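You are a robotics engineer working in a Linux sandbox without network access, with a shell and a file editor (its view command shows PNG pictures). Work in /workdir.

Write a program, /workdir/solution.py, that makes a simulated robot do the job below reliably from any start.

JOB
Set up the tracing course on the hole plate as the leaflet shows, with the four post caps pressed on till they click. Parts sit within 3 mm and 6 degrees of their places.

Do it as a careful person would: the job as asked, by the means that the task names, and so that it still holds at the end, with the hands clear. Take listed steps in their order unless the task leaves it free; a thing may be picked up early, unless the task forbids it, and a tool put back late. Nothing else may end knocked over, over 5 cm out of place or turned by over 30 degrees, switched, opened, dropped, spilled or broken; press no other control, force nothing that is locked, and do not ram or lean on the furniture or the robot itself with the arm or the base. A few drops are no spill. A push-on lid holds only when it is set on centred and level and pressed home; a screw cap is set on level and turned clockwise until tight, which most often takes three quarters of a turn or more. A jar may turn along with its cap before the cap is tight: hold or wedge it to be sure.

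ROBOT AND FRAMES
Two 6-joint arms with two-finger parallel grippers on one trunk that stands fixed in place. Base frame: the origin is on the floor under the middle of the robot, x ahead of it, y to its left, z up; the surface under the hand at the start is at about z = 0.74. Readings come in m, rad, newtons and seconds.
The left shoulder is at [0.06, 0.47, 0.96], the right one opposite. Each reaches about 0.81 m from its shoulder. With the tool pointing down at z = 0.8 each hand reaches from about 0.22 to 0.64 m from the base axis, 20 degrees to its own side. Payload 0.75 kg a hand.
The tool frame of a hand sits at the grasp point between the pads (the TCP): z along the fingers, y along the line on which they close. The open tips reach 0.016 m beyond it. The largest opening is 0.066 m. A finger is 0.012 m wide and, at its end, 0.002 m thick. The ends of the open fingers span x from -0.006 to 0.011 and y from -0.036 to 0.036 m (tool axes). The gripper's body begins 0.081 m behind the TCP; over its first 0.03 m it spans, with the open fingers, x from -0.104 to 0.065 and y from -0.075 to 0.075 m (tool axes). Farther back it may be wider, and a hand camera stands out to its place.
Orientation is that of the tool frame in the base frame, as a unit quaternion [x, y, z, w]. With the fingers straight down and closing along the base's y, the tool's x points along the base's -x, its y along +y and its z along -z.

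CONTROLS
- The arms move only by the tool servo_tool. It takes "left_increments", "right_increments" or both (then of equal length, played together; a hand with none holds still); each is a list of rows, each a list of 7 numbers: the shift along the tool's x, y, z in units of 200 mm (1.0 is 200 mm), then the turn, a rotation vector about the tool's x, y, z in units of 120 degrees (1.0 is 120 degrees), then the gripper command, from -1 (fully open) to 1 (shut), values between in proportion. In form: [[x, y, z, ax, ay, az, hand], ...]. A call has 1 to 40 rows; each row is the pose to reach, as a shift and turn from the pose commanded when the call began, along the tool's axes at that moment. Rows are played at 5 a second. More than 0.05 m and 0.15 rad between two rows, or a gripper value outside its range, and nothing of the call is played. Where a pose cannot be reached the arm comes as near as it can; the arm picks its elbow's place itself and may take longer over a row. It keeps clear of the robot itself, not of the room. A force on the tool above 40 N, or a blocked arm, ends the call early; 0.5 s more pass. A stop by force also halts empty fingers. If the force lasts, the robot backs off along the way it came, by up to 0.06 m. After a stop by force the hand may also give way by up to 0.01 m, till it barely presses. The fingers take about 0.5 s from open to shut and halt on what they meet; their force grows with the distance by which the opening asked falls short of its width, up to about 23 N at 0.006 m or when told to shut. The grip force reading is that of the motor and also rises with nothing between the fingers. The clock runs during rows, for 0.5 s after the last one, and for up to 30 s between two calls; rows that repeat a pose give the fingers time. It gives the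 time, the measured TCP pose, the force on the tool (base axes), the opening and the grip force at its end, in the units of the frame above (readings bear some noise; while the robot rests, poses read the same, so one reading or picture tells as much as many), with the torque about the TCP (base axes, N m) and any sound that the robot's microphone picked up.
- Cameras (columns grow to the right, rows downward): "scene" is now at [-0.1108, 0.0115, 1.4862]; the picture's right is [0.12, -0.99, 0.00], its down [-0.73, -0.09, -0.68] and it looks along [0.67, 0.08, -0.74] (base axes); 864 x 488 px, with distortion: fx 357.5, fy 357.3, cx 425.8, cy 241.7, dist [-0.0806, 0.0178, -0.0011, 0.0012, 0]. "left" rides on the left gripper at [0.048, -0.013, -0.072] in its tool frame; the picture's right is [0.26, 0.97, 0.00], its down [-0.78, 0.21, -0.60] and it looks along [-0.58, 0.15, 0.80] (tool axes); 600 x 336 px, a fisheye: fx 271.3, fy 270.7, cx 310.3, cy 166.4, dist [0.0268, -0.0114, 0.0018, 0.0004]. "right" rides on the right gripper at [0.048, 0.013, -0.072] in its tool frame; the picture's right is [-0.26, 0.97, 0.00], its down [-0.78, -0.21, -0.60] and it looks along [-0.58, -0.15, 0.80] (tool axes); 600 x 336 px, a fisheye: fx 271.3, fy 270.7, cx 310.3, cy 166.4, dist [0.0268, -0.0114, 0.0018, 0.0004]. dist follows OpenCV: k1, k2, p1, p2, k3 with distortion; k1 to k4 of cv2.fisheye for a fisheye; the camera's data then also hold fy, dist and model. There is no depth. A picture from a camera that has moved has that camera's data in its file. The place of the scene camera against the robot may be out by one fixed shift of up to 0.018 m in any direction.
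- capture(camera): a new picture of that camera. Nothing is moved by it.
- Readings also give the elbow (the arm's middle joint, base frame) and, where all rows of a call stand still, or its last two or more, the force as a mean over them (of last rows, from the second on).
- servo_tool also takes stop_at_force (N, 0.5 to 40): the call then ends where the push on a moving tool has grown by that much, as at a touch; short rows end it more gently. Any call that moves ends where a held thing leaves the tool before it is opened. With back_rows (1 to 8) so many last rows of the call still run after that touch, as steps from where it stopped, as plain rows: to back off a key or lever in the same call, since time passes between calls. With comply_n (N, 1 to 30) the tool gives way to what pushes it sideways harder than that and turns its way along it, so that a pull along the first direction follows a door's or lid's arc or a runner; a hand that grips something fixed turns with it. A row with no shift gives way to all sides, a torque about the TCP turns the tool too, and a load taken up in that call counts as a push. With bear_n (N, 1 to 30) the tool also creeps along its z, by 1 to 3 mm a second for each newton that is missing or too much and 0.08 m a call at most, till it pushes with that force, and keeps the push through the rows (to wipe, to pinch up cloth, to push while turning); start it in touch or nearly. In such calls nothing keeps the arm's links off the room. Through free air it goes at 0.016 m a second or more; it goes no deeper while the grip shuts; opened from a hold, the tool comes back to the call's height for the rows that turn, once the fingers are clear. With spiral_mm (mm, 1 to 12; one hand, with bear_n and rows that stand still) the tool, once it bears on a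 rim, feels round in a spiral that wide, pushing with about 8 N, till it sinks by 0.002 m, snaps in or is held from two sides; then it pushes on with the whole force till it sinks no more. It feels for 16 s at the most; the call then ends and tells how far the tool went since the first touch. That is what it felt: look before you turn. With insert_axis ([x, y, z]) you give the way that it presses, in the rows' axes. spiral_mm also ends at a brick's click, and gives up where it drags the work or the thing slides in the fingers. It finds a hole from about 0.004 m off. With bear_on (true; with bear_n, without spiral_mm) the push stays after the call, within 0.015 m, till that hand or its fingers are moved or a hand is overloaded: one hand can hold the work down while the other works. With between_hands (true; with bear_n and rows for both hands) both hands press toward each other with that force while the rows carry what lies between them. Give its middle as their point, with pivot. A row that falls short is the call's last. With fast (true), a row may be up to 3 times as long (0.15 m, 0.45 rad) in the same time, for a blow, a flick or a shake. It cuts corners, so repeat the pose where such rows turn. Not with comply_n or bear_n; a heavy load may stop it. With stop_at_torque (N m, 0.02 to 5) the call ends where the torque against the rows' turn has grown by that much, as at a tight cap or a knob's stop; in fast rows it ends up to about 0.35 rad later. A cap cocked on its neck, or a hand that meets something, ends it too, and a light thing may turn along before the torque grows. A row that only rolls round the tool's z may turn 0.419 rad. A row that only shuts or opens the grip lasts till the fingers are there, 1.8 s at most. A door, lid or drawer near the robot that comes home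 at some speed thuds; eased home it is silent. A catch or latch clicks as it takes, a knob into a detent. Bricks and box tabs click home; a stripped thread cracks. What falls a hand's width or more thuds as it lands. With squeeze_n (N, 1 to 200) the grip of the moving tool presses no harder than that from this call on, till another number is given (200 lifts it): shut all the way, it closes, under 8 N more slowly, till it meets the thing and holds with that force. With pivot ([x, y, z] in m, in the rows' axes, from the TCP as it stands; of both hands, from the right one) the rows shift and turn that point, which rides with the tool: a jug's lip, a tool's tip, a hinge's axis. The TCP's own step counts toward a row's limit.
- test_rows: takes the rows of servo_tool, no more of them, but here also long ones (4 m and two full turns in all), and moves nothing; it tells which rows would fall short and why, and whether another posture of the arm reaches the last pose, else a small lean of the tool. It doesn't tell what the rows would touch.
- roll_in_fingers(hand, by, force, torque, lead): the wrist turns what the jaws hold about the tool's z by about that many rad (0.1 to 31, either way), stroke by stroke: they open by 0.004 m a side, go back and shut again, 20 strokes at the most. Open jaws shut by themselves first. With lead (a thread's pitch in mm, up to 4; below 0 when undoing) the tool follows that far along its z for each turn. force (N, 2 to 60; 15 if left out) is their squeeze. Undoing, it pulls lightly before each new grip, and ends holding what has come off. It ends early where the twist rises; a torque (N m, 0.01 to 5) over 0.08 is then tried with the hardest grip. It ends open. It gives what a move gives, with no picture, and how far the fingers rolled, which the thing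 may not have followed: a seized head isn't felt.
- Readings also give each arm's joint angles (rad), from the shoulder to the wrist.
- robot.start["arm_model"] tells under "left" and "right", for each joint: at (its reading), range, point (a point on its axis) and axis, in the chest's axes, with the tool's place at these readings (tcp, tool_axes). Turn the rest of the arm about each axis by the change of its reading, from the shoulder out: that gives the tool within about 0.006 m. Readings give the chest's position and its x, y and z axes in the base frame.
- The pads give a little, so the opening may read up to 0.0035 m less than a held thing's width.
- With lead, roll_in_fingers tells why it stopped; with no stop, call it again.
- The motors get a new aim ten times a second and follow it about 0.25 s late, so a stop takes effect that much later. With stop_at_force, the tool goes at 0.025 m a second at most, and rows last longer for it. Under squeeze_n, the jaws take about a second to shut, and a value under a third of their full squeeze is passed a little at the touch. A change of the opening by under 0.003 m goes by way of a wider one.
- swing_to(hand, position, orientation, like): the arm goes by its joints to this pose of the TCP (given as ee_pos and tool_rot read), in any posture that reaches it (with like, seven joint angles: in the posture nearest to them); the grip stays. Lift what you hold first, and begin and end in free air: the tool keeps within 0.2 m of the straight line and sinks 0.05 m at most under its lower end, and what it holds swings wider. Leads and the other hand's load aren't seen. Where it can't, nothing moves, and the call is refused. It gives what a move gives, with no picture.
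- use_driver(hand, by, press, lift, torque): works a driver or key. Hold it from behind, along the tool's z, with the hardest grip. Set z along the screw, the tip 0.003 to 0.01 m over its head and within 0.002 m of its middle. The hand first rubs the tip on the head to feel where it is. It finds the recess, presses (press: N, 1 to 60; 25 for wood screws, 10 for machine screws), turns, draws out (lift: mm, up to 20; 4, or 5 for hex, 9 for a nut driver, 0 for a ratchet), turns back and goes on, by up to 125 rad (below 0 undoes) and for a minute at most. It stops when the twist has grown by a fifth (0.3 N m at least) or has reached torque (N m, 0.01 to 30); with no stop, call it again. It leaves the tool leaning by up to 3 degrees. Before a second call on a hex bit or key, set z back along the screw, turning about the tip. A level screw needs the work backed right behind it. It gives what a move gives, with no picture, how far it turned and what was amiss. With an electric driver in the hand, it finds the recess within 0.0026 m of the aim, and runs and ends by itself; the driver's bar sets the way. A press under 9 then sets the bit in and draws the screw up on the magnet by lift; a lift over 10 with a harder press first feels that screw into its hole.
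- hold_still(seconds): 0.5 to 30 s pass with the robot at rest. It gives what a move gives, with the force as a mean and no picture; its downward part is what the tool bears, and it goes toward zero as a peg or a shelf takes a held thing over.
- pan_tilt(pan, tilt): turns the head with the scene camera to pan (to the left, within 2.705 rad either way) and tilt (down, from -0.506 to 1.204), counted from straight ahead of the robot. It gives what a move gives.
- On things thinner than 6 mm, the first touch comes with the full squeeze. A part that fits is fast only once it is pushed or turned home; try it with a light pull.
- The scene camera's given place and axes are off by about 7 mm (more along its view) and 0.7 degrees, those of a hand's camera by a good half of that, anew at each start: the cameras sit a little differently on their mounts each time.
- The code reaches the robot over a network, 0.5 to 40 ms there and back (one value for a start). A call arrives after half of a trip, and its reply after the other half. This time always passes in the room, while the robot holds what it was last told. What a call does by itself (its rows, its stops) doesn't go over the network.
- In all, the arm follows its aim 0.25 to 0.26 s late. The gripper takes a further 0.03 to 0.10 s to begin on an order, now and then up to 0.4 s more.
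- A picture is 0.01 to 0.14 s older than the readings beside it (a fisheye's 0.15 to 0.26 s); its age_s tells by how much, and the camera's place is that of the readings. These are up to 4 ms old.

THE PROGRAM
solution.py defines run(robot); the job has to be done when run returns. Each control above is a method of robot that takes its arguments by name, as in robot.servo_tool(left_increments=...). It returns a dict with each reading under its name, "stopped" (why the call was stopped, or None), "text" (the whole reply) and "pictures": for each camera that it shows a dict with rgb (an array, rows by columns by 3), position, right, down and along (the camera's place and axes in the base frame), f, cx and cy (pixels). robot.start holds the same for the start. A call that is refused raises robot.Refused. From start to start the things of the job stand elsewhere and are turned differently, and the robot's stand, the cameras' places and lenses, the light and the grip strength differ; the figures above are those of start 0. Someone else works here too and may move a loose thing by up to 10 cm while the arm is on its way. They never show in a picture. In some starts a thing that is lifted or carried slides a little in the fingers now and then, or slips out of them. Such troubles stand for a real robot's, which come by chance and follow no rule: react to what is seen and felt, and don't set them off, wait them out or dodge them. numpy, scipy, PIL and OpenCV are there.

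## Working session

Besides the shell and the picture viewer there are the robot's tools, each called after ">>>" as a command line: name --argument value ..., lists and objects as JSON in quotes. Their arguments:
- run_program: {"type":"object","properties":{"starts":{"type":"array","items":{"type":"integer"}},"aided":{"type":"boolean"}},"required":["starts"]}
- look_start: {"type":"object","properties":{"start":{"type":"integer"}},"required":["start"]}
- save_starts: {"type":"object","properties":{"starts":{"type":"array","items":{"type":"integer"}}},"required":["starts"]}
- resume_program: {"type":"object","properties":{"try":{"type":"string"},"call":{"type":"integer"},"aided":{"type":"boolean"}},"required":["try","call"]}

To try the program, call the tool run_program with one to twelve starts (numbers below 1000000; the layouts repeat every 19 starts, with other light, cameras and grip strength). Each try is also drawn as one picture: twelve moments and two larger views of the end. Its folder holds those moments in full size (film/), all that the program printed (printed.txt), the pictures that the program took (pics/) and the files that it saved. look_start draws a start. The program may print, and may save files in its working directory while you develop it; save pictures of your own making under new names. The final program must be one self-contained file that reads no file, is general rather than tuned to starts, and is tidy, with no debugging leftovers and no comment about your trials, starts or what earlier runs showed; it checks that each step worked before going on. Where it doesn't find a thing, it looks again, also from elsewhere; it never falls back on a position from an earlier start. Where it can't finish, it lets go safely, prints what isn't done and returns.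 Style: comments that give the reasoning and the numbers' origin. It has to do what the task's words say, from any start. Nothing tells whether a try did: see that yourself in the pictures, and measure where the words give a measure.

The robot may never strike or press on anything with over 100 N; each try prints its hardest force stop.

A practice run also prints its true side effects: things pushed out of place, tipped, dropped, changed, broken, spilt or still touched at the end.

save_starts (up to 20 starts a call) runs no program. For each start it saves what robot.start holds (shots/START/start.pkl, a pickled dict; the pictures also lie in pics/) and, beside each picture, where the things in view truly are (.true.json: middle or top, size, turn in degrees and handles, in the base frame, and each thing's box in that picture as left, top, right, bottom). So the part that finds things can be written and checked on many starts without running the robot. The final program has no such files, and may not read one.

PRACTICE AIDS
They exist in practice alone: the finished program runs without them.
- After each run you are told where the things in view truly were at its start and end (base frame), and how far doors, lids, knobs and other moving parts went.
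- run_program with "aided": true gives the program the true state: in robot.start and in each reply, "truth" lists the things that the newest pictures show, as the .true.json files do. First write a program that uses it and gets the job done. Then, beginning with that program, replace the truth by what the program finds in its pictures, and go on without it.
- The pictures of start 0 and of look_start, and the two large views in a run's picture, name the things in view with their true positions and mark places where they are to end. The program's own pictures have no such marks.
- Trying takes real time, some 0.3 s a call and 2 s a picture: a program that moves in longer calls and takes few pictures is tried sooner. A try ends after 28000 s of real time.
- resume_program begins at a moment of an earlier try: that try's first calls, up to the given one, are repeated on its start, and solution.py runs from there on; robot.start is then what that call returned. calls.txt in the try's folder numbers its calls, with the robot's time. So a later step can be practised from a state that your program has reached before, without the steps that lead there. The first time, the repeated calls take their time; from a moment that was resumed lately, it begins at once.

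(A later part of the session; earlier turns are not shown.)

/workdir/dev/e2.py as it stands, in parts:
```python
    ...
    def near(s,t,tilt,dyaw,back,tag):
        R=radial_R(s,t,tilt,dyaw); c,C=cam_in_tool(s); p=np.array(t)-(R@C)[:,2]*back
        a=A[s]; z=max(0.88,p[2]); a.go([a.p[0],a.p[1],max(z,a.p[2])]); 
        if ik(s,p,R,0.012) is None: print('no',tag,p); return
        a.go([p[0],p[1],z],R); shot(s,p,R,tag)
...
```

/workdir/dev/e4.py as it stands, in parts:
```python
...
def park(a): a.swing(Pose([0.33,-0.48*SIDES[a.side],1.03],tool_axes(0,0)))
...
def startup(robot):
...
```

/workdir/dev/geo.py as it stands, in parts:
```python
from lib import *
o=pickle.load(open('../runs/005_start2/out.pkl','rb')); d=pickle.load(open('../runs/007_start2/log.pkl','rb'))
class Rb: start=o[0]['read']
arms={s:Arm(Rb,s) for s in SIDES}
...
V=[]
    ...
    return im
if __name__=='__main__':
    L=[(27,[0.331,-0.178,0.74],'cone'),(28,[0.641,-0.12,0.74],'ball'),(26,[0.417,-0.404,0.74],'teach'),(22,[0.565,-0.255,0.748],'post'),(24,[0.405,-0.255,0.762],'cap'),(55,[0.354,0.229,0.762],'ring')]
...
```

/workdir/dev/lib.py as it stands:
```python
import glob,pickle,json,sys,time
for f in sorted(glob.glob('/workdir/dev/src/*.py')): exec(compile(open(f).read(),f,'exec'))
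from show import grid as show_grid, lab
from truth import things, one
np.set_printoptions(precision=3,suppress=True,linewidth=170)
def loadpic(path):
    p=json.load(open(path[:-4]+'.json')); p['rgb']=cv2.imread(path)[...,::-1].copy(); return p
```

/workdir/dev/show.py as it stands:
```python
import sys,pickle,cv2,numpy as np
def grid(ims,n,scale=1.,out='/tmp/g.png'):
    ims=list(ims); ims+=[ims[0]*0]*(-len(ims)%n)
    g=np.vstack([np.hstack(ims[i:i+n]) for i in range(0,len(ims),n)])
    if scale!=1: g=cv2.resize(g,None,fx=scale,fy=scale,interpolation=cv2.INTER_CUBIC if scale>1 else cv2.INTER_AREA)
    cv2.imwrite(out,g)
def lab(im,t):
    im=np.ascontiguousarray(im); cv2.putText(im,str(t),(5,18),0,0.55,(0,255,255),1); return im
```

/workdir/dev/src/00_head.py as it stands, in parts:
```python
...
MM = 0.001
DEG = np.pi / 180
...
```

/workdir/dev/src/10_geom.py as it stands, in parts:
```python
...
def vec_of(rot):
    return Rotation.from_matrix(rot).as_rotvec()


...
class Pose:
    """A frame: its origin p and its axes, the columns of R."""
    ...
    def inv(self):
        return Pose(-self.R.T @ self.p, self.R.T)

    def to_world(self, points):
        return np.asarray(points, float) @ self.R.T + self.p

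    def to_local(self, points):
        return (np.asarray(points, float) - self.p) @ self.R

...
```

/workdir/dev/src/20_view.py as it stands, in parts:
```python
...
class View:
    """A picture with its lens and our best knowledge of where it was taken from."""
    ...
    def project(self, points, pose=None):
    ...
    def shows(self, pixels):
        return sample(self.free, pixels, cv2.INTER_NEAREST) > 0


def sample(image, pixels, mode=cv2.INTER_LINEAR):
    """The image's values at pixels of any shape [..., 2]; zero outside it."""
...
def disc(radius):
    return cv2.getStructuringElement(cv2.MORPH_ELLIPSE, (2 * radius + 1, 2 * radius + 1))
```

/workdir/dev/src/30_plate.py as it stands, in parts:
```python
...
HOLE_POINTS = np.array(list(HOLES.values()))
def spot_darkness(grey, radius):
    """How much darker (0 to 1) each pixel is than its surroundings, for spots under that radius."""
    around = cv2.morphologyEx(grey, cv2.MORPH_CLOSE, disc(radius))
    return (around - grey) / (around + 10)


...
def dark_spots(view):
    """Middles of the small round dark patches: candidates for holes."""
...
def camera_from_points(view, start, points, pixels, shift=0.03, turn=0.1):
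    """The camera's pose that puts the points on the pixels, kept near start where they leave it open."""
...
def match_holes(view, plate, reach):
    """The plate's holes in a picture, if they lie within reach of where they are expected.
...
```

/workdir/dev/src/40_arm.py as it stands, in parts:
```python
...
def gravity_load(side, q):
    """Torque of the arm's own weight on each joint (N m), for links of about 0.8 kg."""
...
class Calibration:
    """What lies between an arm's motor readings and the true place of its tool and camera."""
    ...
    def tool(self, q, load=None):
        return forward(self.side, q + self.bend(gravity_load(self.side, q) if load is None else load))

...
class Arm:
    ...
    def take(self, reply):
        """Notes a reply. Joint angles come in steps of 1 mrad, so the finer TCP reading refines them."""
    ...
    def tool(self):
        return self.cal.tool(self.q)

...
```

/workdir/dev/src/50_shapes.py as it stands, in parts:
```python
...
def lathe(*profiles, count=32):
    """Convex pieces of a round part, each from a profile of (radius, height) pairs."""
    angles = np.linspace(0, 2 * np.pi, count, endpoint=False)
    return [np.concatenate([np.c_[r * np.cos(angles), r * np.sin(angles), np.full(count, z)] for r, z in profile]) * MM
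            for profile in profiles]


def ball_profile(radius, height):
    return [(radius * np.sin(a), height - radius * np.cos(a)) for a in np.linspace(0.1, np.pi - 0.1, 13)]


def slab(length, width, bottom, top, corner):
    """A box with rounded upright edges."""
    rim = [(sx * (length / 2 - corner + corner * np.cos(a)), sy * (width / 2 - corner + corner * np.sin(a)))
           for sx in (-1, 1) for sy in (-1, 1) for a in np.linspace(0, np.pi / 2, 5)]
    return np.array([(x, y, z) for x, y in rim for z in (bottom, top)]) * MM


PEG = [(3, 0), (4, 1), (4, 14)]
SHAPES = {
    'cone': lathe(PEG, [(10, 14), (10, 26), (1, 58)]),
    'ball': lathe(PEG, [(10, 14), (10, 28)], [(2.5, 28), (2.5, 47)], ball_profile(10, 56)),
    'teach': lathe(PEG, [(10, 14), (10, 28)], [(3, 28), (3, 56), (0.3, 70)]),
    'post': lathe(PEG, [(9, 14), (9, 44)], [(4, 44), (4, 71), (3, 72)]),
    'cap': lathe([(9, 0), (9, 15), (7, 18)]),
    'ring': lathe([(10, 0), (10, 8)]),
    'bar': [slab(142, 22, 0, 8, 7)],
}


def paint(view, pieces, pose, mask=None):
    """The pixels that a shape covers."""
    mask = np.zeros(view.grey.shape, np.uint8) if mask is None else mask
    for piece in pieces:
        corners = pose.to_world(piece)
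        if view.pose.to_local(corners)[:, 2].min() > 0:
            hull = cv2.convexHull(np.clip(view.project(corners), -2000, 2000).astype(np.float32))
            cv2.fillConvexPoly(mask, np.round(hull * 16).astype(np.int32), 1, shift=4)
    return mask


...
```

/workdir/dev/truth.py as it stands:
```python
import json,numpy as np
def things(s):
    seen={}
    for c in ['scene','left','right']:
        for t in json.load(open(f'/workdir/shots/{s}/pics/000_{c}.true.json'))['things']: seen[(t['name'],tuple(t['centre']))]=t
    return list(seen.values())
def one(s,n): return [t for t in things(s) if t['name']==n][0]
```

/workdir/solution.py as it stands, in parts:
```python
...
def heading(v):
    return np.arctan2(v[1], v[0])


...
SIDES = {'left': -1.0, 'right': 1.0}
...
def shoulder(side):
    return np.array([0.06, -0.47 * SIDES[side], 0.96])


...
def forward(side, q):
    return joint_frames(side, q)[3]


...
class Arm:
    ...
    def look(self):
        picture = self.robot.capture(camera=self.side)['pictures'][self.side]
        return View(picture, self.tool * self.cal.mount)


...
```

View /tmp/g.png

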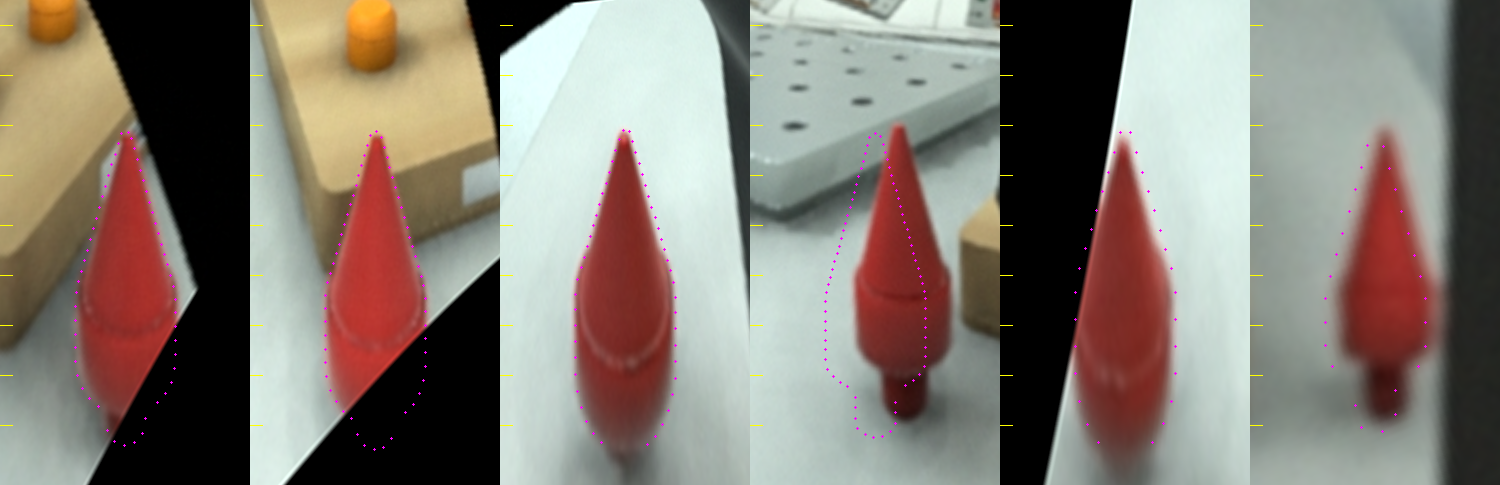

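```bash
cd /workdir/dev && cat > chk.py <<'EOF'
from geo import *
for k in list(range(22,30))+list(range(52,58)):
    e=o[k]; a=arms[e['side']]; a.take(e['read']); v=V[k]
    H=plate.to_world(HOLE_POINTS); px=v.project(H); vis=v.shows(px)&(v.pose.to_local(H)[:,2]>0)
    m=match_holes(v,plate,0.03)
    if m is None: print(k,vis.sum(),None); continue
    w=m[2]; print(k,vis.sum(),len(m[0]),(a.q/DEG).round(0),((w.p-v.pose.p)/MM).round(1),(vec_of(w.R@v.pose.R.T)/DEG).round(2),'px',(m[1]-px[m[0]]).mean(0))
ims=[]
for k in (24,27):
    v=V[k]; im=np.ascontiguousarray(v.rgb[...,::-1]).astype(np.uint8); im=cv2.resize(im,None,fx=1.3,fy=1.3)
    for u in v.project(plate.to_world(HOLE_POINTS)): cv2.circle(im,tuple(int(round(t)) for t in (u+.5)*1.3-.5),1,(255,0,255),-1)
    ims.append(im)
show_grid(ims,2)
EOF
python chk.py
```

```text
22 2 None
23 1 None
24 24 None
25 10 None
26 2 None
27 24 5 [ 48.  11. 142.   3.  -4.  -2.] [38.1 -4.7 -0.1] [0.92 1.32 1.3 ] px [15.172 -6.428]
28 18 10 [ 22.  43.  74.  29.  41. -56.] [-0.3  0.   1.2] [-0.06 -0.19 -0.03] px [-0.291 -0.959]
29 15 None
52 18 7 [ 48.   9. 133. -52.  27.  92.] [-1.4  1.5  0.6] [ 0.14 -0.01  0.24] px [-1.482  0.061]
53 11 5 [28. 27. 87.  6. 77. 29.] [-2.2 -0.2  1.7] [-0.13 -0.1   0.1 ] px [1.855 1.392]
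54 24 9 [ 10.  15. 112.  21.  48. -81.] [-2.  -1.2  1.2] [-0.04 -0.11  0.13] px [ 1.063 -1.108]
55 23 None
56 8 None
57 24 6 [31. 18. 90.  1. 90.  4.] [-1.1 -0.2  1.5] [-0.13  0.21  0.06] px [1.463 0.356]
```

View /tmp/g.png

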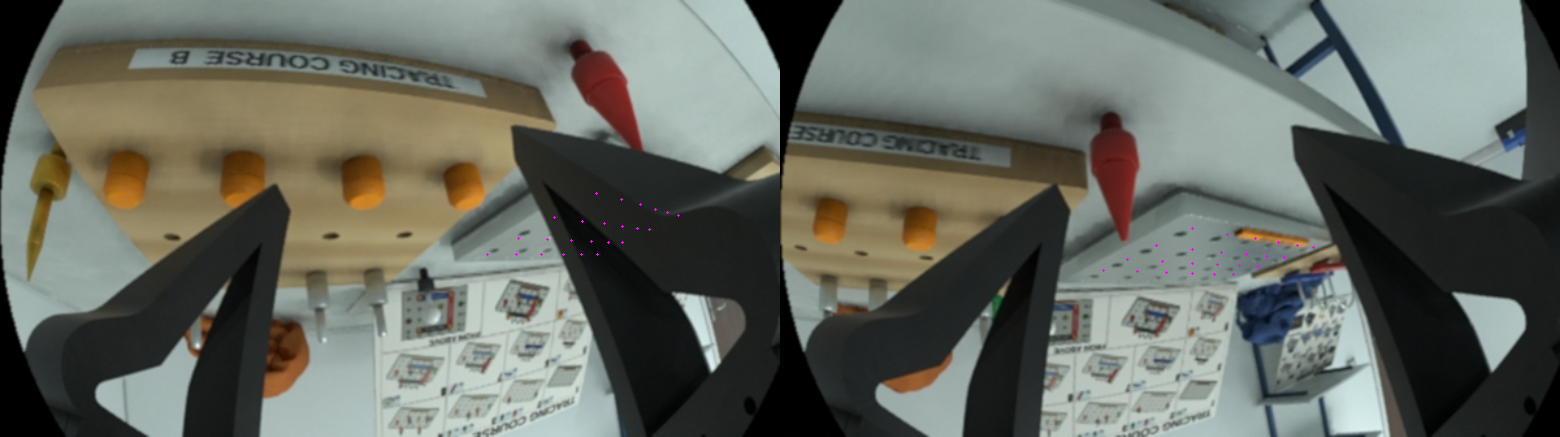

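```bash
cd /workdir/dev && cat > chk.py <<'EOF'
from geo import *
H=plate.to_world(HOLE_POINTS)
for k in (27,24,29,55,25):
    e=o[k]; a=arms[e['side']]; a.take(e['read']); v=V[k]
    dark=spot_darkness(cv2.GaussianBlur(v.grey,(0,0),0.7),4); dark[v.grey<60]*=0.5
    best=[]
    px=v.project(H)
    for dx in np.arange(-10,10,.5):
        for dy in np.arange(-6,6,.5): best.append((sample(dark,px+[dx,dy]).mean(),dx,dy))
    b=max(best); print(k,np.round(b,2)); sp=dark_spots(v)
    g=np.linalg.norm((px+b[1:])[:,None]-sp[None],axis=2); near=g.min(1)<2
    cam=camera_from_points(v,v.pose,H[near],sp[g.argmin(1)][near],shift=0.003,turn=0.03)
    print('  ',near.sum(),(a.q/DEG).round(0),((cam.p-v.pose.p)/MM).round(1),(vec_of(cam.R@v.pose.R.T)/DEG).round(2),'tool axes',(a.tool.R.T@vec_of(cam.R@v.pose.R.T)/DEG).round(2))
    print('  ',e['read'][e['side']+'_joint angles'],e['read']['text'][:200])
EOF
python chk.py; grep -n -A3 -B6 "capture" ../runs/005_start2/calls.txt | sed -n 1,12p
```

```text
27 [ 0.18 -7.5   3.5 ]
   9 [ 48.  11. 142.   3.  -4.  -2.] [-2.3  1.9 -0.7] [0.92 1.22 0.92] tool axes [-1.77  0.11  0.09]
   [0.836, 0.187, 0.0, 2.485, 0.051, -0.077, -0.035] t: 63.9
left_ee_pos: [0.2988, 0.3798, 1.0452]
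left_tool_rot: [0.15, 0.989, 0.003, -0.008]
left_contact_force: [0.1, -1.2, -0.5]
left_moment: [0.02, -0.01, 0.0]
left_opening: 0.0659
left_gripper_force:
24 [ 0.06  5.5  -3.5 ]
   3 [ 33.  10. 140. -14.   1.  16.] [-0.  -1.4  2.4] [ 0.49  0.42 -1.17] tool axes [0.04 0.05 1.34]
   [0.581, 0.182, 0.0, 2.45, -0.253, 0.019, 0.272] t: 50.9
left_ee_pos: [0.2989, 0.3797, 1.045]
left_tool_rot: [0.15, 0.989, 0.003, -0.008]
left_contact_force: [0.9, -1.0, 0.3]
left_moment: [-0.01, 0.0, 0.03]
left_opening: 0.0659
left_gripper_force: 0
29 [ 0.03 -1.   -2.5 ]
   2 [27. 30. 82.  1. 88.  2.] [ 2.4  2.4 -0.4] [-0.07 -0.35  0.44] tool axes [ 0.32 -0.32 -0.35]
   [0.466, 0.515, 0.0, 1.428, 0.017, 1.529, 0.033] t: 72.4
left_ee_pos: [0.2988, 0.3799, 1.0453]
left_tool_rot: [0.15, 0.989, 0.003, -0.008]
left_contact_force: [0.8, 0.2, 0.0]
left_mean force: [0.72, -0.39, -0.1]
left_moment: [-0.03, -0.02, 0.02]
lef
55 [  0.02 -10.    -6.  ]
   0 [ 54.  10. 143. -65.  21. 108.] [0. 0. 0.] [0. 0. 0.] tool axes [0. 0. 0.]
   [0.939, 0.176, 0.0, 2.498, -1.138, 0.361, 1.892] t: 131.9
left_ee_pos: [0.2916, 0.262, 0.7969]
left_tool_rot: [0.053, 0.974, -0.011, 0.221]
left_contact_force: [2.0, -0.3, 3.6]
left_moment: [0.06, 0.01, -0.01]
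left_opening: 0.0659
left_gripper_force
25 [ 0.07 -3.5  -0.5 ]
   0 [33. 32. 93.  0. 72.  0.] [0. 0. 0.] [0. 0. 0.] tool axes [0. 0. 0.]
   [0.569, 0.565, 0.0, 1.627, 0.003, 1.258, 0.003] t: 55.1
left_ee_pos: [0.2988, 0.3797, 1.0451]
left_tool_rot: [0.15, 0.989, 0.003, -0.008]
left_contact_force: [1.4, -0.7, 0.6]
left_moment: [-0.02, 0.02, 0.0]
left_opening: 0.0659
left_gripper_force: 
1-1 1.7 s swing_to
2-2 2.8 s swing_to
3-3 5.3 s servo_tool
4:4 5.4 s capture
5-5 6.5 s servo_tool
6:6 6.5 s capture
7-7 7.9 s servo_tool
8:8 7.9 s capture
9-9 9.9 s servo_tool
10:10 9.9 s capture
11-11 11.8 s servo_tool
12:12 11.8 s capture
```

```bash
cd /workdir/dev && grep -hE "^(left|right) \[" ../runs/00[678]*/printed.txt; cat e5.py; python - <<'EOF'
import pickle
d=pickle.load(open('/workdir/shots/2/start.pkl','rb')); print(d['arm_model']['right'])
EOF
```

```text
left [ 0.22  0.47 -0.37 -2.45  0.42  2.5 ] [-4.48 -3.62  5.63] [-0.42 -0.14 -0.   -0.02  0.02 -0.07]
right [ 1.92  0.81 -0.76 -3.39 -2.56  3.31] [-0.61  2.33  4.04] [-0.02 -0.26  0.03 -0.03  0.   -0.2 ]
def run(robot):
    np.set_printoptions(precision=2,suppress=True,linewidth=170)
    arms={s:Arm(robot,s) for s in SIDES}
    for a in arms.values(): park(a)
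    a=arms['right']; p=np.array([0.47,-0.03,0.87]); g=Pose(p,radial('right',p,0.4))
    a.swing(g); q0=a.q.copy(); qc=q0-a.lag(q0,np.zeros(6))
    def go(tag,n=1):
        qq=a.q.copy(); a.drive([forward('right',qc)]*n); print(tag.ljust(7),round(a.reply['t'],1),'q',(a.q-q0)/DEG,'lag',(a.q-qc)/DEG)
    for k in range(4): go('same')
    for j,steps in ((1,[.3,.3,.2,.1,.1,.1,.1,.1,.1,.1,-1.4]),(4,[.1]*7+[-.1]*9),(0,[.1]*6+[-.1]*8),(3,[.1]*6+[-.1]*6)):
        for d in steps:
            qc[j]+=d*DEG; go(f'{j} {d}')
        go('same',5)
{'at': [0.54908, -0.04503, 0.0, 1.81497, 0.0014, 1.39295, 0.54507], 'range': [[-3.05433, 3.05433], [-1.81514, 1.22173], [0.0, 0.0], [0.03491, 3.10669], [-3.05433, 3.05433], [-1.8326, 2.19911], [-3.05433, 3.05433]], 'point': [[0.06, -0.47, -0.0481], [0.06, -0.47, 0.0], [0.06, -0.47, 0.0], [0.0992, -0.446, 0.3024], [0.2664, -0.3437, 0.2628], [0.3501, -0.2925, 0.2431], [0.3481, -0.2935, 0.1383]], 'axis': [[0.0, 0.0, 1.0], [-0.5219, 0.853, 0.0], [0.0, 0.0, 0.0], [-0.5219, 0.853, 0.0], [0.8361, 0.5116, -0.1977], [-0.5217, 0.8531, 0.0013], [-0.0187, -0.0099, -0.9998]], 'slides': [False, False, False, False, False, False, False], 'tcp': [0.3464, -0.2945, 0.0434], 'tool_axes': [[-0.9998, -0.0029, 0.0179], [-0.003, 0.9999, -0.0099], [-0.0179, -0.0099, -0.9998]]}
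```

```bash
cd /workdir/dev && python - <<'EOF'
from truth import *
for s in range(19):
    P=one(s,'hole plate'); c=np.array(P['centre']); print(s,c[:2],P['yaw'],'dR %.2f dL %.2f'%(np.hypot(c[0]-.06,c[1]+.47),np.hypot(c[0]-.06,c[1]-.47)))
EOF
cat > e6.py <<'EOF'
def run(robot):
    np.set_printoptions(precision=2,suppress=True,linewidth=170)
    arms,plate,scene,sight=startup(robot); rng=np.random.default_rng(1); out=[]
    H=plate.to_world(HOLE_POINTS)
    for s,n in (('right',44),('left',10)):
        a=arms[s]; v=a.look(); L=[]
        for q4 in np.linspace(-25,100,n)*DEG:
            for t in range(6000):
                q=np.array([SIDES[s]*heading(plate.p-shoulder(s))+rng.uniform(-.5,.5),rng.uniform(-.3,1.0),rng.uniform(.7,2.5),rng.uniform(-1.2,1.2),q4,rng.uniform(-2.6,2.6)])
                T=forward(s,q); C=T*a.cal.mount
                if T.p[2]<0.88 or T.R[2,2]>-0.4 or T.to_world([[-.11,0,-.1],[.08,0,-.08],[0,.08,-.08],[0,-.08,-.08]])[:,2].min()<0.89 or T.p[0]>0.62 or T.p[0]<0.28: continue
                px=v.project(H,C); r=H-C.p; dist=np.linalg.norm(r,axis=1)
                if (v.shows(px)&(px[:,1]<210)&(dist<0.3)&(-r[:,2]/dist>0.55)&(C.to_local(H)[:,2]>0)).sum()>=10: L.append(q); break
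        print(s,len(L))
        L.sort(key=lambda q:q[5]+q[3])
        for q in L:
            T=forward(s,q)
            try: a.take(robot.swing_to(hand=s,position=T.p.tolist(),orientation=Rotation.from_matrix(T.R).as_quat().tolist(),like=np.insert(q,2,0).tolist()))
            except robot.Refused as e: print('refused',e); continue
            if a.reply['stopped']: print(a.reply['stopped'])
            a.take(robot.hold_still(seconds=0.6)); pic=robot.capture(camera=s)['pictures'][s]
            out.append(dict(side=s,read={k:x for k,x in a.reply.items() if k!='pictures'},pic=pic))
        park(a)
    import pickle; pickle.dump(dict(out=out,plate=(plate.p,plate.R),cal={s:a.cal.x for s,a in arms.items()},sight=[(s,q,c.p,c.R) for s,q,c in sight]),open('out.pkl','wb'))
EOF
cat src/*.py e4.py e6.py > ../solution.py
```

```text
0 [0.464 0.018] 0.0 dR 0.63 dL 0.61
1 [ 0.437 -0.061] -7.0 dR 0.56 dL 0.65
2 [0.481 0.005] -98.0 dR 0.63 dL 0.63
3 [ 0.399 -0.055] 165.0 dR 0.54 dL 0.62
4 [ 0.464 -0.009] -10.0 dR 0.61 dL 0.63
5 [0.488 0.01 ] -178.0 dR 0.64 dL 0.63
6 [ 0.393 -0.107] 97.0 dR 0.49 dL 0.67
7 [ 0.572 -0.053] 105.0 dR 0.66 dL 0.73
8 [ 0.505 -0.009] 88.0 dR 0.64 dL 0.65
9 [0.491 0.02 ] -92.0 dR 0.65 dL 0.62
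10 [0.455 0.008] -173.0 dR 0.62 dL 0.61
11 [0.529 0.002] 72.0 dR 0.67 dL 0.66
12 [0.438 0.007] 31.0 dR 0.61 dL 0.60
13 [ 0.448 -0.079] -87.0 dR 0.55 dL 0.67
14 [ 0.442 -0.054] 72.0 dR 0.56 dL 0.65
15 [0.491 0.   ] 1.0 dR 0.64 dL 0.64
16 [ 0.506 -0.07 ] -152.0 dR 0.60 dL 0.70
17 [ 0.49  -0.056] -97.0 dR 0.60 dL 0.68
18 [ 0.499 -0.045] 145.0 dR 0.61 dL 0.68
```

>>> run_program --starts '[6]'

```text
start 6: the program ran to its end; ended at 235 s after 220 calls; force stops 0; side effects: none; picture: runs/009_start6/film.png
truly, at the start (base frame, m): hole plate middle [0.393, -0.107, 0.753], turned 97.0 degrees; start cone middle [0.511, -0.524, 0.769], turned 75.0 degrees; gauge ball middle [0.532, -0.241, 0.773], turned -161.0 degrees; teach point middle [0.293, -0.422, 0.775], turned 57.0 degrees; finish cone middle [0.427, -0.542, 0.769], turned -163.0 degrees; course post middle [0.515, -0.305, 0.784], turned -90.0 degrees; course post middle [0.515, -0.355, 0.784], turned -90.0 degrees; course post middle [0.515, -0.405, 0.784], turned -90.0 degrees; course post middle [0.515, -0.455, 0.784], turned -90.0 degrees; wave contour middle [0.575, 0.182, 0.801], turned -85.0 degrees; zigzag contour middle [0.465, 0.172, 0.803], turned -85.0 degrees; arch contour middle [0.52, 0.177, 0.806], turned -85.0 degrees; spacer ring middle [0.394, 0.2, 0.766], turned -85.0 degrees; spacer ring middle [0.401, 0.13, 0.766], turned -85.0 degrees; post cap middle [0.369, -0.317, 0.771], turned 125.0 degrees; post cap middle [0.355, -0.355, 0.771], turned -90.0 degrees
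truly, at the end (base frame, m): hole plate middle [0.393, -0.107, 0.753], turned 97.0 degrees; start cone middle [0.511, -0.524, 0.769], turned 75.0 degrees; gauge ball middle [0.532, -0.241, 0.773], turned -161.0 degrees; teach point middle [0.293, -0.422, 0.775], turned 57.0 degrees; finish cone middle [0.427, -0.542, 0.769], turned -163.0 degrees; course post middle [0.515, -0.305, 0.784], turned -90.0 degrees; course post middle [0.515, -0.355, 0.784], turned -90.0 degrees; course post middle [0.515, -0.405, 0.784], turned -90.0 degrees; course post middle [0.515, -0.455, 0.784], turned -90.0 degrees; wave contour middle [0.575, 0.182, 0.801], turned -85.0 degrees; zigzag contour middle [0.465, 0.172, 0.803], turned -85.0 degrees; arch contour middle [0.52, 0.177, 0.806], turned -85.0 degrees; spacer ring middle [0.394, 0.2, 0.766], turned -85.0 degrees; spacer ring middle [0.401, 0.13, 0.766], turned -85.0 degrees; post cap middle [0.369, -0.317, 0.771], turned 125.0 degrees; post cap middle [0.355, -0.355, 0.771], turned -90.0 degrees
left 0 20 [-35.4  -14.86   2.54] [-1.32  1.11 -2.3 ]
left 1 19 [ 0.35  2.09 -0.01] [-0.33  0.23 -0.15]
left 2 19 [-0.53  1.62 -0.22] [-0.09 -0.59  0.22]
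left 3 16 [0.32 0.04 0.24] [0.02 0.   0.01]
left 4 22 [-0.66 -0.35 -0.2 ] [0.11 0.02 0.06]
left 5 17 [-0.48 -0.02 -0.01] [ 0.01 -0.07  0.  ]
left 6 23 [ 0.76 -0.13 -0.15] [-0.01  0.24  0.02]
left 7 19 [-0.28 -0.11 -0.05] [-0.03 -0.09 -0.  ]
right 0 21 [-10.09  -6.85   5.02] [ 1.19 -0.68  1.15]
right 1 17 [-1.9   0.01 -2.  ] [-0.05  0.24  0.12]
right 2 21 [-2.08 -0.73 -0.32] [-0.08  0.14  0.06]
right 3 20 [ 1.3  -1.23  0.09] [0.07 0.04 0.1 ]
right 4 22 [-0.14 -0.81  0.73] [ 0.07 -0.19 -0.19]
right 5 23 [-0.67 -0.35  0.25] [-0.   -0.1   0.02]
right 6 20 [-0.72  0.33 -0.51] [-0.05 -0.04 -0.03]
right 7 20 [0.02 0.03 0.13] [ 0.01  0.01 -0.07]
plate [ 0.4  -0.11  0.76] -83.36764128760953
left [-1.02 -0.31  0.21  2.08 -0.61 -3.14] [ 0.78  3.51 -1.15] [-0.19 -0.08  0.02  0.02 -0.01  0.  ]
right [-0.2   0.02  0.02  0.84 -1.34 -2.62] [ 3.1  -2.68 -6.08] [ 0.29 -0.11 -0.02  0.01  0.02  0.04]
right 44
left 10
```

```bash
cd /workdir/dev && cat > cal4.py <<'EOF'
from lib import *
d=pickle.load(open('../runs/009_start6/out.pkl','rb'))
class Rb: start=d['out'][0]['read']
arms={s:Arm(Rb,s) for s in SIDES}; plate=Pose(*d['plate']); S=[(s,q,Pose(p,R)) for s,q,p,R in d['sight']]
for s in SIDES: arms[s].cal=Calibration(s,d['cal'][s])
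rows=[]
for e in d['out']:
    a=arms[e['side']]; a.take(e['read']); v=View(e['pic'],a.tool*a.cal.mount); m=match_holes(v,plate,0.025)
    if m is None or len(m[0])<7: continue
    w=m[2]; S.append((a.side,a.q,plate.inv()*w)); T=a.tool
    rows.append((a.side,a.q,len(m[0]),T.R.T@(w.p-v.pose.p)/MM,T.R.T@vec_of(w.R@v.pose.R.T)/DEG))
for r in sorted(rows,key=lambda r:(r[0],r[1][4])): print(r[0][0],(r[1]/DEG).round(0),gravity_load(r[0],r[1])[[1,3,4]].round(2),r[2],r[3].round(1),r[4].round(2))
pickle.dump(([(s,q,c.p,c.R) for s,q,c in S],d['plate']),open('sight6.pkl','wb'))
EOF
python cal4.py
```

```text
l [ 46.  22. 111. -63. -25. -72.] [ 6.96 -0.23  0.49] 20 [ 1.  -1.6  0.1] [-0.26 -0.27 -0.24]
l [ 62.  25. 108.  48. -11.  85.] [7.23 0.08 0.51] 16 [-1.8 -0.8  0.1] [-0.2   0.27 -0.16]
l [ 59.  17. 113.  34.   3.  39.] [ 6.52 -0.02  0.5 ] 15 [-1.2 -0.4 -0.3] [-0.08  0.26 -0.07]
l [ 68.  25.  99. -30.  17. 138.] [7.47 0.1  0.44] 20 [-0.9 -0.5 -0.7] [-0.12  0.22 -0.15]
l [52. 48. 52. 46. 31. 52.] [ 9.88 -0.3   0.41] 13 [-2.5 -1.4  0.8] [-0.43  0.39 -0.46]
l [ 74.  34.  80. -50.  45. -56.] [8.41 0.41 0.11] 19 [ 0.1 -0.9 -0.3] [-0.17 -0.2  -0.1 ]
l [46. 32. 79. 10. 58.  4.] [ 8.06 -0.11  0.15] 13 [-1.2  0.5 -0.5] [0.13 0.17 0.03]
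l [ 66.  37.  66. -18.  72.  26.] [8.52 0.24 0.06] 16 [ 0.1 -0.6 -0.2] [-0.09 -0.04 -0.06]
l [  59.   44.   51.  -12.   86. -132.] [ 9.01  0.17 -0.02] 18 [ 0.1 -0.2  0. ] [-0.03 -0.02  0.04]
l [ 43.  47.  51.  44. 100. -67.] [ 8.95 -0.57 -0.21] 21 [ 0.5  0.4 -0.5] [ 0.07 -0.03  0.03]
r [ 45.   4. 140. -14. -25. -86.] [ 4.6  -0.05  0.72] 10 [ 0.7  0.  -0.1] [-0.01  0.23  0.  ]
r [ 54.   5. 127.  62. -22.  14.] [5.23 0.2  0.48] 9 [ 0.   0.1 -0.2] [-0.09 -0.06 -0.14]
r [ 39.   5. 129. -31. -19. -61.] [ 5.19 -0.1   0.68] 9 [ 1.9 -0.3  0.8] [-0.04  0.01  0.24]
r [ 30.   8. 131. -31. -16. -60.] [ 5.26 -0.08  0.62] 9 [0.8 0.1 0.3] [0.09 0.15 0.14]
r [ 51.  15. 113.  50. -13.  64.] [6.5  0.11 0.53] 10 [-1.   1.3  0.4] [0.14 0.09 0.08]
r [ 41.  -7. 138. -12. -10.  94.] [ 3.99 -0.02  0.7 ] 14 [-0.1  0.4 -0.5] [-0.1  -0.16 -0.25]
r [ 57.   6. 130.  63.  -7. -14.] [5.09 0.06 0.33] 20 [ 0.2 -0.4 -0.3] [-0.04 -0.1  -0.08]
r [ 37.  11. 119. -49.  -4. -72.] [ 5.97 -0.03  0.45] 13 [1.1 0.6 0.2] [-0.06  0.07  0.32]
r [ 51.   4. 123. -61.  -1. 132.] [ 5.33 -0.01  0.33] 19 [-0.9  1.1 -1.2] [-0.16 -0.17 -0.2 ]
r [ 55.   6. 127.  59.   1.  61.] [ 5.28 -0.01  0.3 ] 22 [-0.9  0.1 -0.5] [-0.19  0.17 -0.08]
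r [  46.   -7.  136.  -56.    4. -140.] [3.99 0.04 0.32] 23 [-1.   1.5 -0.9] [0.03 0.25 0.1 ]
r [ 57.  18. 115.  31.   7. 110.] [ 6.44 -0.04  0.45] 21 [-1.2  0.1 -0.2] [-0.1   0.26 -0.07]
r [ 56.  11. 120.   9.  10.  17.] [ 5.74 -0.02  0.51] 19 [-0.4 -0.1 -0.3] [-0.04 -0.02 -0.01]
r [  50.   -3.  135.  -56.   13. -124.] [4.24 0.11 0.22] 23 [-1.2  1.2 -0.5] [0.   0.3  0.11]
r [ 66.  21. 109. -33.  16.  68.] [6.79 0.1  0.37] 20 [-0.  -0.  -0.2] [ 0.06  0.02 -0.03]
r [ 58.   3. 120. -61.  19. -63.] [5.33 0.2  0.17] 16 [-0.6  0.4 -0.2] [-0.04  0.25 -0.03]
r [ 20.   7. 123.  30.  22. -71.] [ 5.26 -0.12  0.32] 13 [ 0.4 -0.2 -0.2] [ 0.14 -0.15  0.12]
r [ 60.  15. 118. -65.  24. 129.] [6.05 0.23 0.  ] 15 [ 0.1 -0.1 -0. ] [ 0.04 -0.17 -0.06]
r [ 36.   0. 122.  15.  27.  56.] [ 4.85 -0.08  0.39] 10 [-0.5  0.2 -0.7] [-0.14  0.03  0.01]
r [ 71.  27.  93. -37.  30.  97.] [7.68 0.22 0.29] 15 [ 0.3 -0.  -0.2] [-0.01 -0.05 -0.04]
r [38. 31. 83. 26. 34. 83.] [ 8.21 -0.19  0.39] 15 [-1.2  0.5 -1.6] [-0.22  0.35  0.09]
r [  57.    7.  113.   -3.   36. -145.] [5.55 0.02 0.33] 13 [-1.9  1.2 -0.7] [ 0.18  0.52 -0.05]
r [  49.    8.  113.  -27.   39. -125.] [5.63 0.21 0.22] 20 [-0.5  1.2 -0.2] [0.07 0.17 0.07]
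r [ 33.   7. 126.  61.  42.  25.] [ 5.   -0.36 -0.16] 23 [-1.   0.  -0.6] [-0.26  0.07 -0.06]
r [ 52.  27.  78.   2.  45. 101.] [ 8.03 -0.02  0.41] 12 [-1.1  0.6 -0.7] [-0.01  0.27  0.08]
r [ 44.  17.  97.  -8.  48. -47.] [6.73 0.08 0.25] 12 [ 0.1  0.2 -0. ] [ 0.01 -0.05  0.05]
r [ 64.  31.  92. -54.  50. -52.] [ 7.7   0.43 -0.1 ] 14 [-0.3  0.7 -0. ] [-0.01  0.2   0.06]
r [ 40.   5. 115.   7.  53.  69.] [ 5.13 -0.07  0.1 ] 13 [-0.4  0.3 -0.4] [-0.05  0.04  0.  ]
r [ 37.  30.  84.  -7.  59. -52.] [7.74 0.08 0.09] 13 [ 0.3  0.3 -0.2] [ 0.14 -0.1   0.09]
r [ 33.  21.  96.   4.  62. -89.] [ 6.8  -0.04  0.02] 23 [ 0.1  0.1 -0.5] [0.1  0.04 0.03]
r [  37.   23.   92.   22.   65. -102.] [ 7.06 -0.26 -0.02] 14 [ 0.5  0.2 -0.4] [ 0.08 -0.12 -0.03]
r [  62.   40.   68.  -26.   68. -109.] [8.65 0.33 0.03] 19 [-1.1  0.7  0.1] [0.04 0.25 0.05]
r [52. 38. 62.  8. 71. -3.] [ 8.69 -0.1   0.13] 7 [ 0.7  1.  -0.4] [ 0.16 -0.08 -0.1 ]
r [41. 36. 69. 16. 74. 78.] [ 8.37 -0.21  0.02] 19 [-0.2 -0.1 -0.7] [-0.12  0.08 -0.04]
r [  65.   25.  103.  -48.   76. -109.] [ 6.58  0.47 -0.4 ] 17 [-1.7  0.5  0.2] [-0.07  0.22  0.17]
r [ 54.  35.  67. -30.  79. -43.] [ 8.32  0.41 -0.04] 12 [0.5 1.7 0.2] [0.16 0.01 0.12]
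r [  24.   51.   46.   32.   89. -146.] [ 9.36 -0.44 -0.08] 17 [-0.3  0.4 -0.5] [ 0.09  0.03 -0.08]
r [ 51.  35.  70.  -6.  91. -20.] [ 8.02  0.08 -0.24] 22 [ 0.   0.2 -0.1] [-0.02  0.06 -0.05]
r [  68.   51.   53.  -44.   94. -140.] [ 9.14  0.56 -0.24] 21 [-0.9  0.3  0.3] [-0.05 -0.03 -0.04]
r [44. 23. 90.  2. 97. 40.] [ 6.62 -0.02 -0.41] 7 [-0.4  0.7  0.1] [-0.02  0.05  0.07]
r [  24.   38.   66.   19.  100. -137.] [ 8.2  -0.26 -0.32] 21 [ 0.1  0.4 -0.9] [ 0.07 -0.01 -0.15]
```

```bash
cd /workdir/dev && python - <<'EOF'
s=open('src/50_shapes.py').read()
a=s.index("PEG = "); b=s.index("def paint")
s=s[:a]+'''PEG = [(3, 0), (4, 1), (4, 14)]
PIN_BODY = [(9.3, 14), (9.9, 14.6), (9.9, 27.4), (9.3, 28)]
SHAPES = {
    'cone': lathe(PEG, PIN_BODY, [(9, 28), (0.6, 58)]),
    'ball': lathe(PEG, PIN_BODY, [(3, 28), (3, 47)], ball_profile(10, 56)),
    'teach': lathe(PEG, PIN_BODY, [(3.9, 28), (3.9, 53), (0.3, 70)]),
    'post': lathe(PEG, [(8.4, 14), (9, 14.6), (9, 43.4), (8.4, 44)], [(4, 44), (4, 69.5), (3.2, 71.3), (2, 72)]),
    'cap': lathe([(8.9, 0), (8.9, 14), (6.5, 18)]),
    'ring': lathe([(9.9, 0), (9.9, 8)]),
    'bar': [slab(142, 22, 0, 8, 7)],
}


'''+s[b:]
open('src/50_shapes.py','w').write(s)
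EOF
cat > fing.py <<'EOF'
from lib import *
d=pickle.load(open('../runs/007_start2/log.pkl','rb'))
for i,s in enumerate(d['shots']): print(i,s[0],s[1],s[2])
def big(i,z=2.6):
    im=np.clip(255*(np.asarray(d['shots'][i][3],float)/255)**0.6,0,255).astype(np.uint8)[...,::-1]; im=cv2.resize(im,None,fx=z,fy=z,interpolation=cv2.INTER_CUBIC)
    for x in range(0,600,50):
        for y in range(0,336,50): cv2.drawMarker(im,(int((x+.5)*z),int((y+.5)*z)),(0,0,255),cv2.MARKER_CROSS,7,1)
        cv2.putText(im,str(x),(int(x*z)+4,14),0,.45,(0,0,255),1)
    for y in range(50,336,50): cv2.putText(im,str(y),(6,int(y*z)-4),0,.45,(0,0,255),1)
    return im
if __name__=='__main__':
    idx=[i for i,s in enumerate(d['shots']) if s[0]=='right']
    show_grid([big(idx[0],1.3),big(idx[1],1.3),big(idx[3],1.3),big(idx[4],1.3)],2)
EOF
python fing.py
```

```text
0 left 0.066 0.0659
1 left 0.045 0.0449
2 left 0.03 0.0299
3 left 0.018 0.0182
4 left 0.0 0.0002
5 right 0.066 0.066
6 right 0.045 0.0449
7 right 0.03 0.0302
8 right 0.018 0.0177
9 right 0.0 0.0001
10 side (array([ 0.4  , -0.079,  0.95 ]), array([[-0.954, -0.004,  0.301],
       [-0.003,  1.   ,  0.004],
       [-0.301,  0.003, -0.954]])) 0.04
11 front (array([ 0.4  , -0.079,  0.95 ]), array([[-0.002, -1.   ,  0.004],
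       [-1.   ,  0.002, -0.   ],
       [ 0.   , -0.004, -1.   ]])) 0.04
```

View /tmp/g.png

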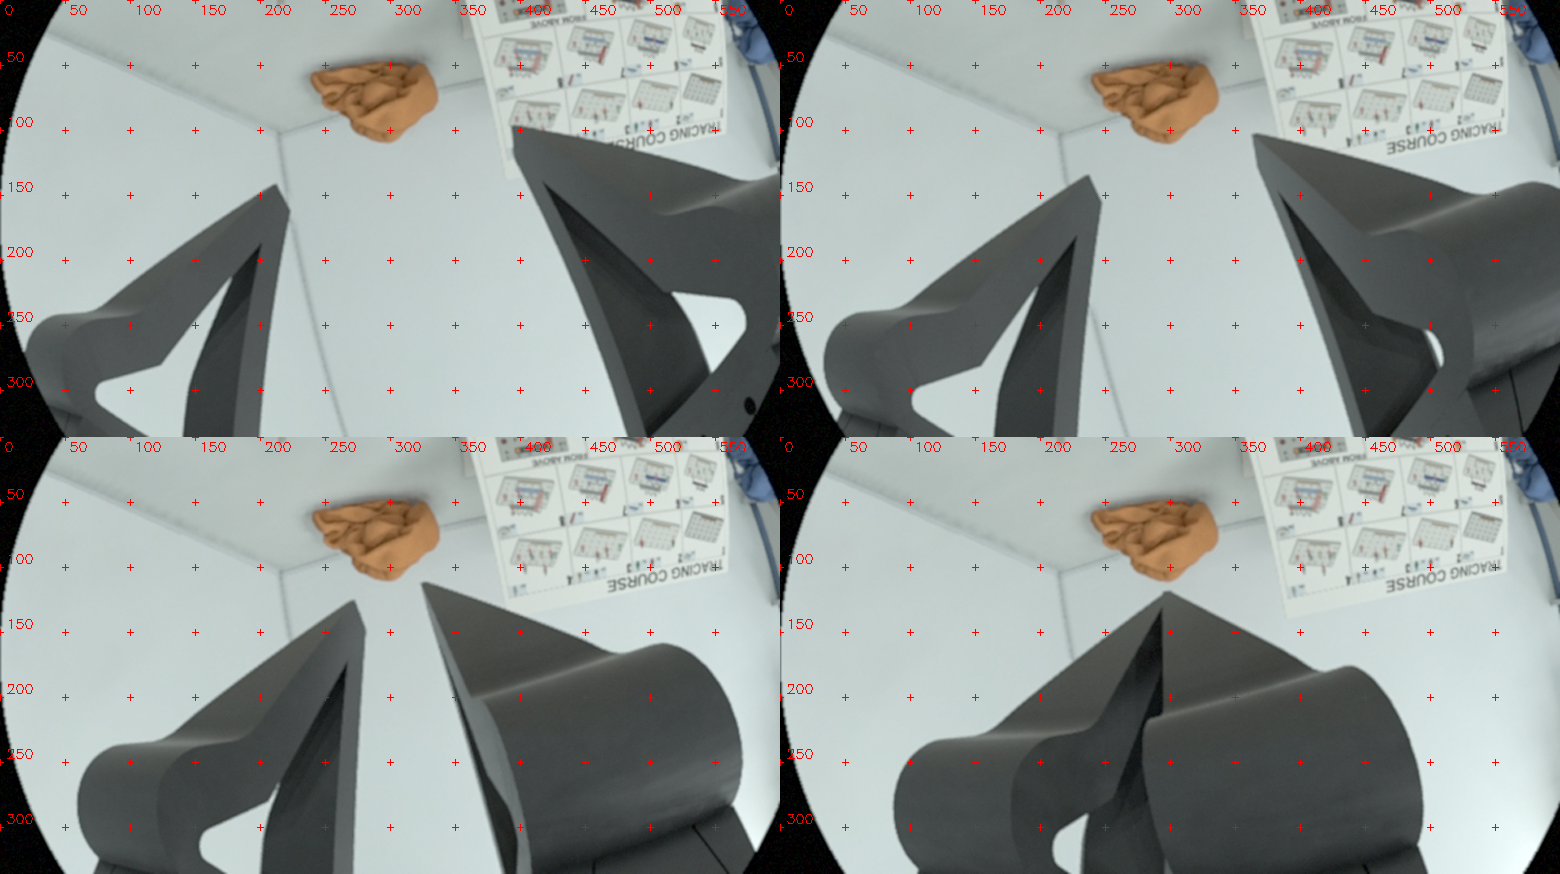

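```bash
cd /workdir/dev && cat > fing2.py <<'EOF'
from lib import *
from scipy.optimize import minimize
d=pickle.load(open('../runs/007_start2/log.pkl','rb')); cal,_=pickle.load(open('cal2.pkl','rb'))
pics={s:[r['pictures'][s] for n,k,r in d['log'] if n=='capture' and s in r['pictures']][0] for s in SIDES}
D=[]
for s,_,gap,rgb,*_ in d['shots'][:10]:
    v=View({**pics[s],'rgb':rgb},Calibration(s,cal[s]).mount); g=cv2.GaussianBlur(v.grey,(0,0),.7)
    m=((g<65)&(np.ptp(v.rgb,axis=2)<25)).astype(np.uint8); m=cv2.morphologyEx(m,cv2.MORPH_OPEN,disc(1)); n,l=cv2.connectedComponents(m*v.free)
    keep=set(l[300:335].ravel())-{0}; m=np.isin(l,list(keep)).astype(np.uint8)
    care=v.free.copy(); n,l=cv2.connectedComponents((1-m)*v.free); care[(l!=l[20,300])&(m==0)]=0
    D.append((s,gap,v,m,care))
def pieces(x,gap):
    zt,t0,t1,tt,zm,m0,m1,mt,b0,b1,bt,zb,b2,cy=x[:14]; out=[]
    for sg in (-1,1):
        A=[(X,Y,zt) for X in (t0,t1) for Y in (0,tt)]+[(X,Y,zm) for X in (m0,m1) for Y in (0,mt)]
        B=[(X,Y,zm) for X in (m0,m1) for Y in (0,mt+cy)]+[(X,Y,zb) for X in (b0,b1) for Y in (0,bt)]+[(X,Y,-75) for X in (b0,b2) for Y in (0,bt)]
        for P in (A,B):
            P=np.array(P,float); P=np.concatenate([P[:,None]*(1-t)+P[None]*t for t in (0,.25,.5)]).reshape(-1,3)
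            out.append((P+[0,gap*500,0])*[1,sg,1]*MM)
    return out
def cost(x):
    c=0
    for s,gap,v,m,care in D:
        k=14+3*(s=='right'); p=paint(v,pieces(x,gap),Pose(x[k:k+3]*MM)); w=np.ones(m.shape); w[200:]=0.25; w[:,:130]*=.3; w[:,470:]*=.3; c+=(((p!=m)&(care>0))*w).sum()
    return c+np.sum(x[14:]**2)*100
x=np.array([16,-6,6,2,-25,-12,16,16,-14,20,34,-40,20,4,0,0,0,0,0,0.]); best=cost(x); t=time.time()
for step in (4,2,1,.5,.25):
    for rep in range(6):
        ch=0
        for i in range(len(x)):
            for sg in (1,-1):
                while True:
                    y=x.copy(); y[i]+=sg*step*(0.3 if i>=14 else 1); c=cost(y)
                    if c<best: x,best,ch=y,c,1
                    else: break
        if not ch: break
    print(step,best,x,time.time()-t)
ims=[]
for i in (0,3,5,8):
    s,gap,v,m,care=D[i]; k=14+3*(s=='right'); p=paint(v,pieces(x,gap),Pose(x[k:k+3]*MM)); im=np.ascontiguousarray(v.rgb[...,::-1]*1.2).clip(0,255).astype(np.uint8)
    im[cv2.morphologyEx(p,cv2.MORPH_GRADIENT,disc(1))*p>0]=(255,0,255); ims.append(im)
show_grid(ims,2)
EOF
python fing2.py
```

```text
4 26477.750000000004 [ 16.    2.    6.    2.  -25.   -8.   16.   16.   -6.   16.   30.  -40.   16.    0.    0.   -1.2   1.2   0.    1.2   1.2] 2.5562307834625244
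2 26202.524999999994 [ 16.    4.    6.    4.  -25.   -8.   16.   16.   -6.   16.   30.  -40.   18.    0.    0.   -1.2   1.2   0.    1.2   1.2] 4.079158306121826
1 24671.874999999996 [ 15.    1.    6.    4.  -24.   -6.   16.   16.   -9.   18.   29.  -42.   19.    0.    0.   -0.9   0.6   0.    1.2   0.9] 6.781490802764893
0.5 23442.475000000002 [ 14.5    0.5    7.     1.5  -24.    -5.5   16.    16.   -10.    18.    29.   -42.    19.    -0.5    0.15  -0.9    0.6    0.3    1.2    0.45] 10.047391653060913
0.25 23364.037500000002 [ 14.5     0.5     7.      1.5   -24.     -6.     16.     16.    -10.     18.     29.    -42.     19.25   -0.5     0.15   -0.9     0.6     0.375   1.2     0.3  ] 13.243065595626831
```

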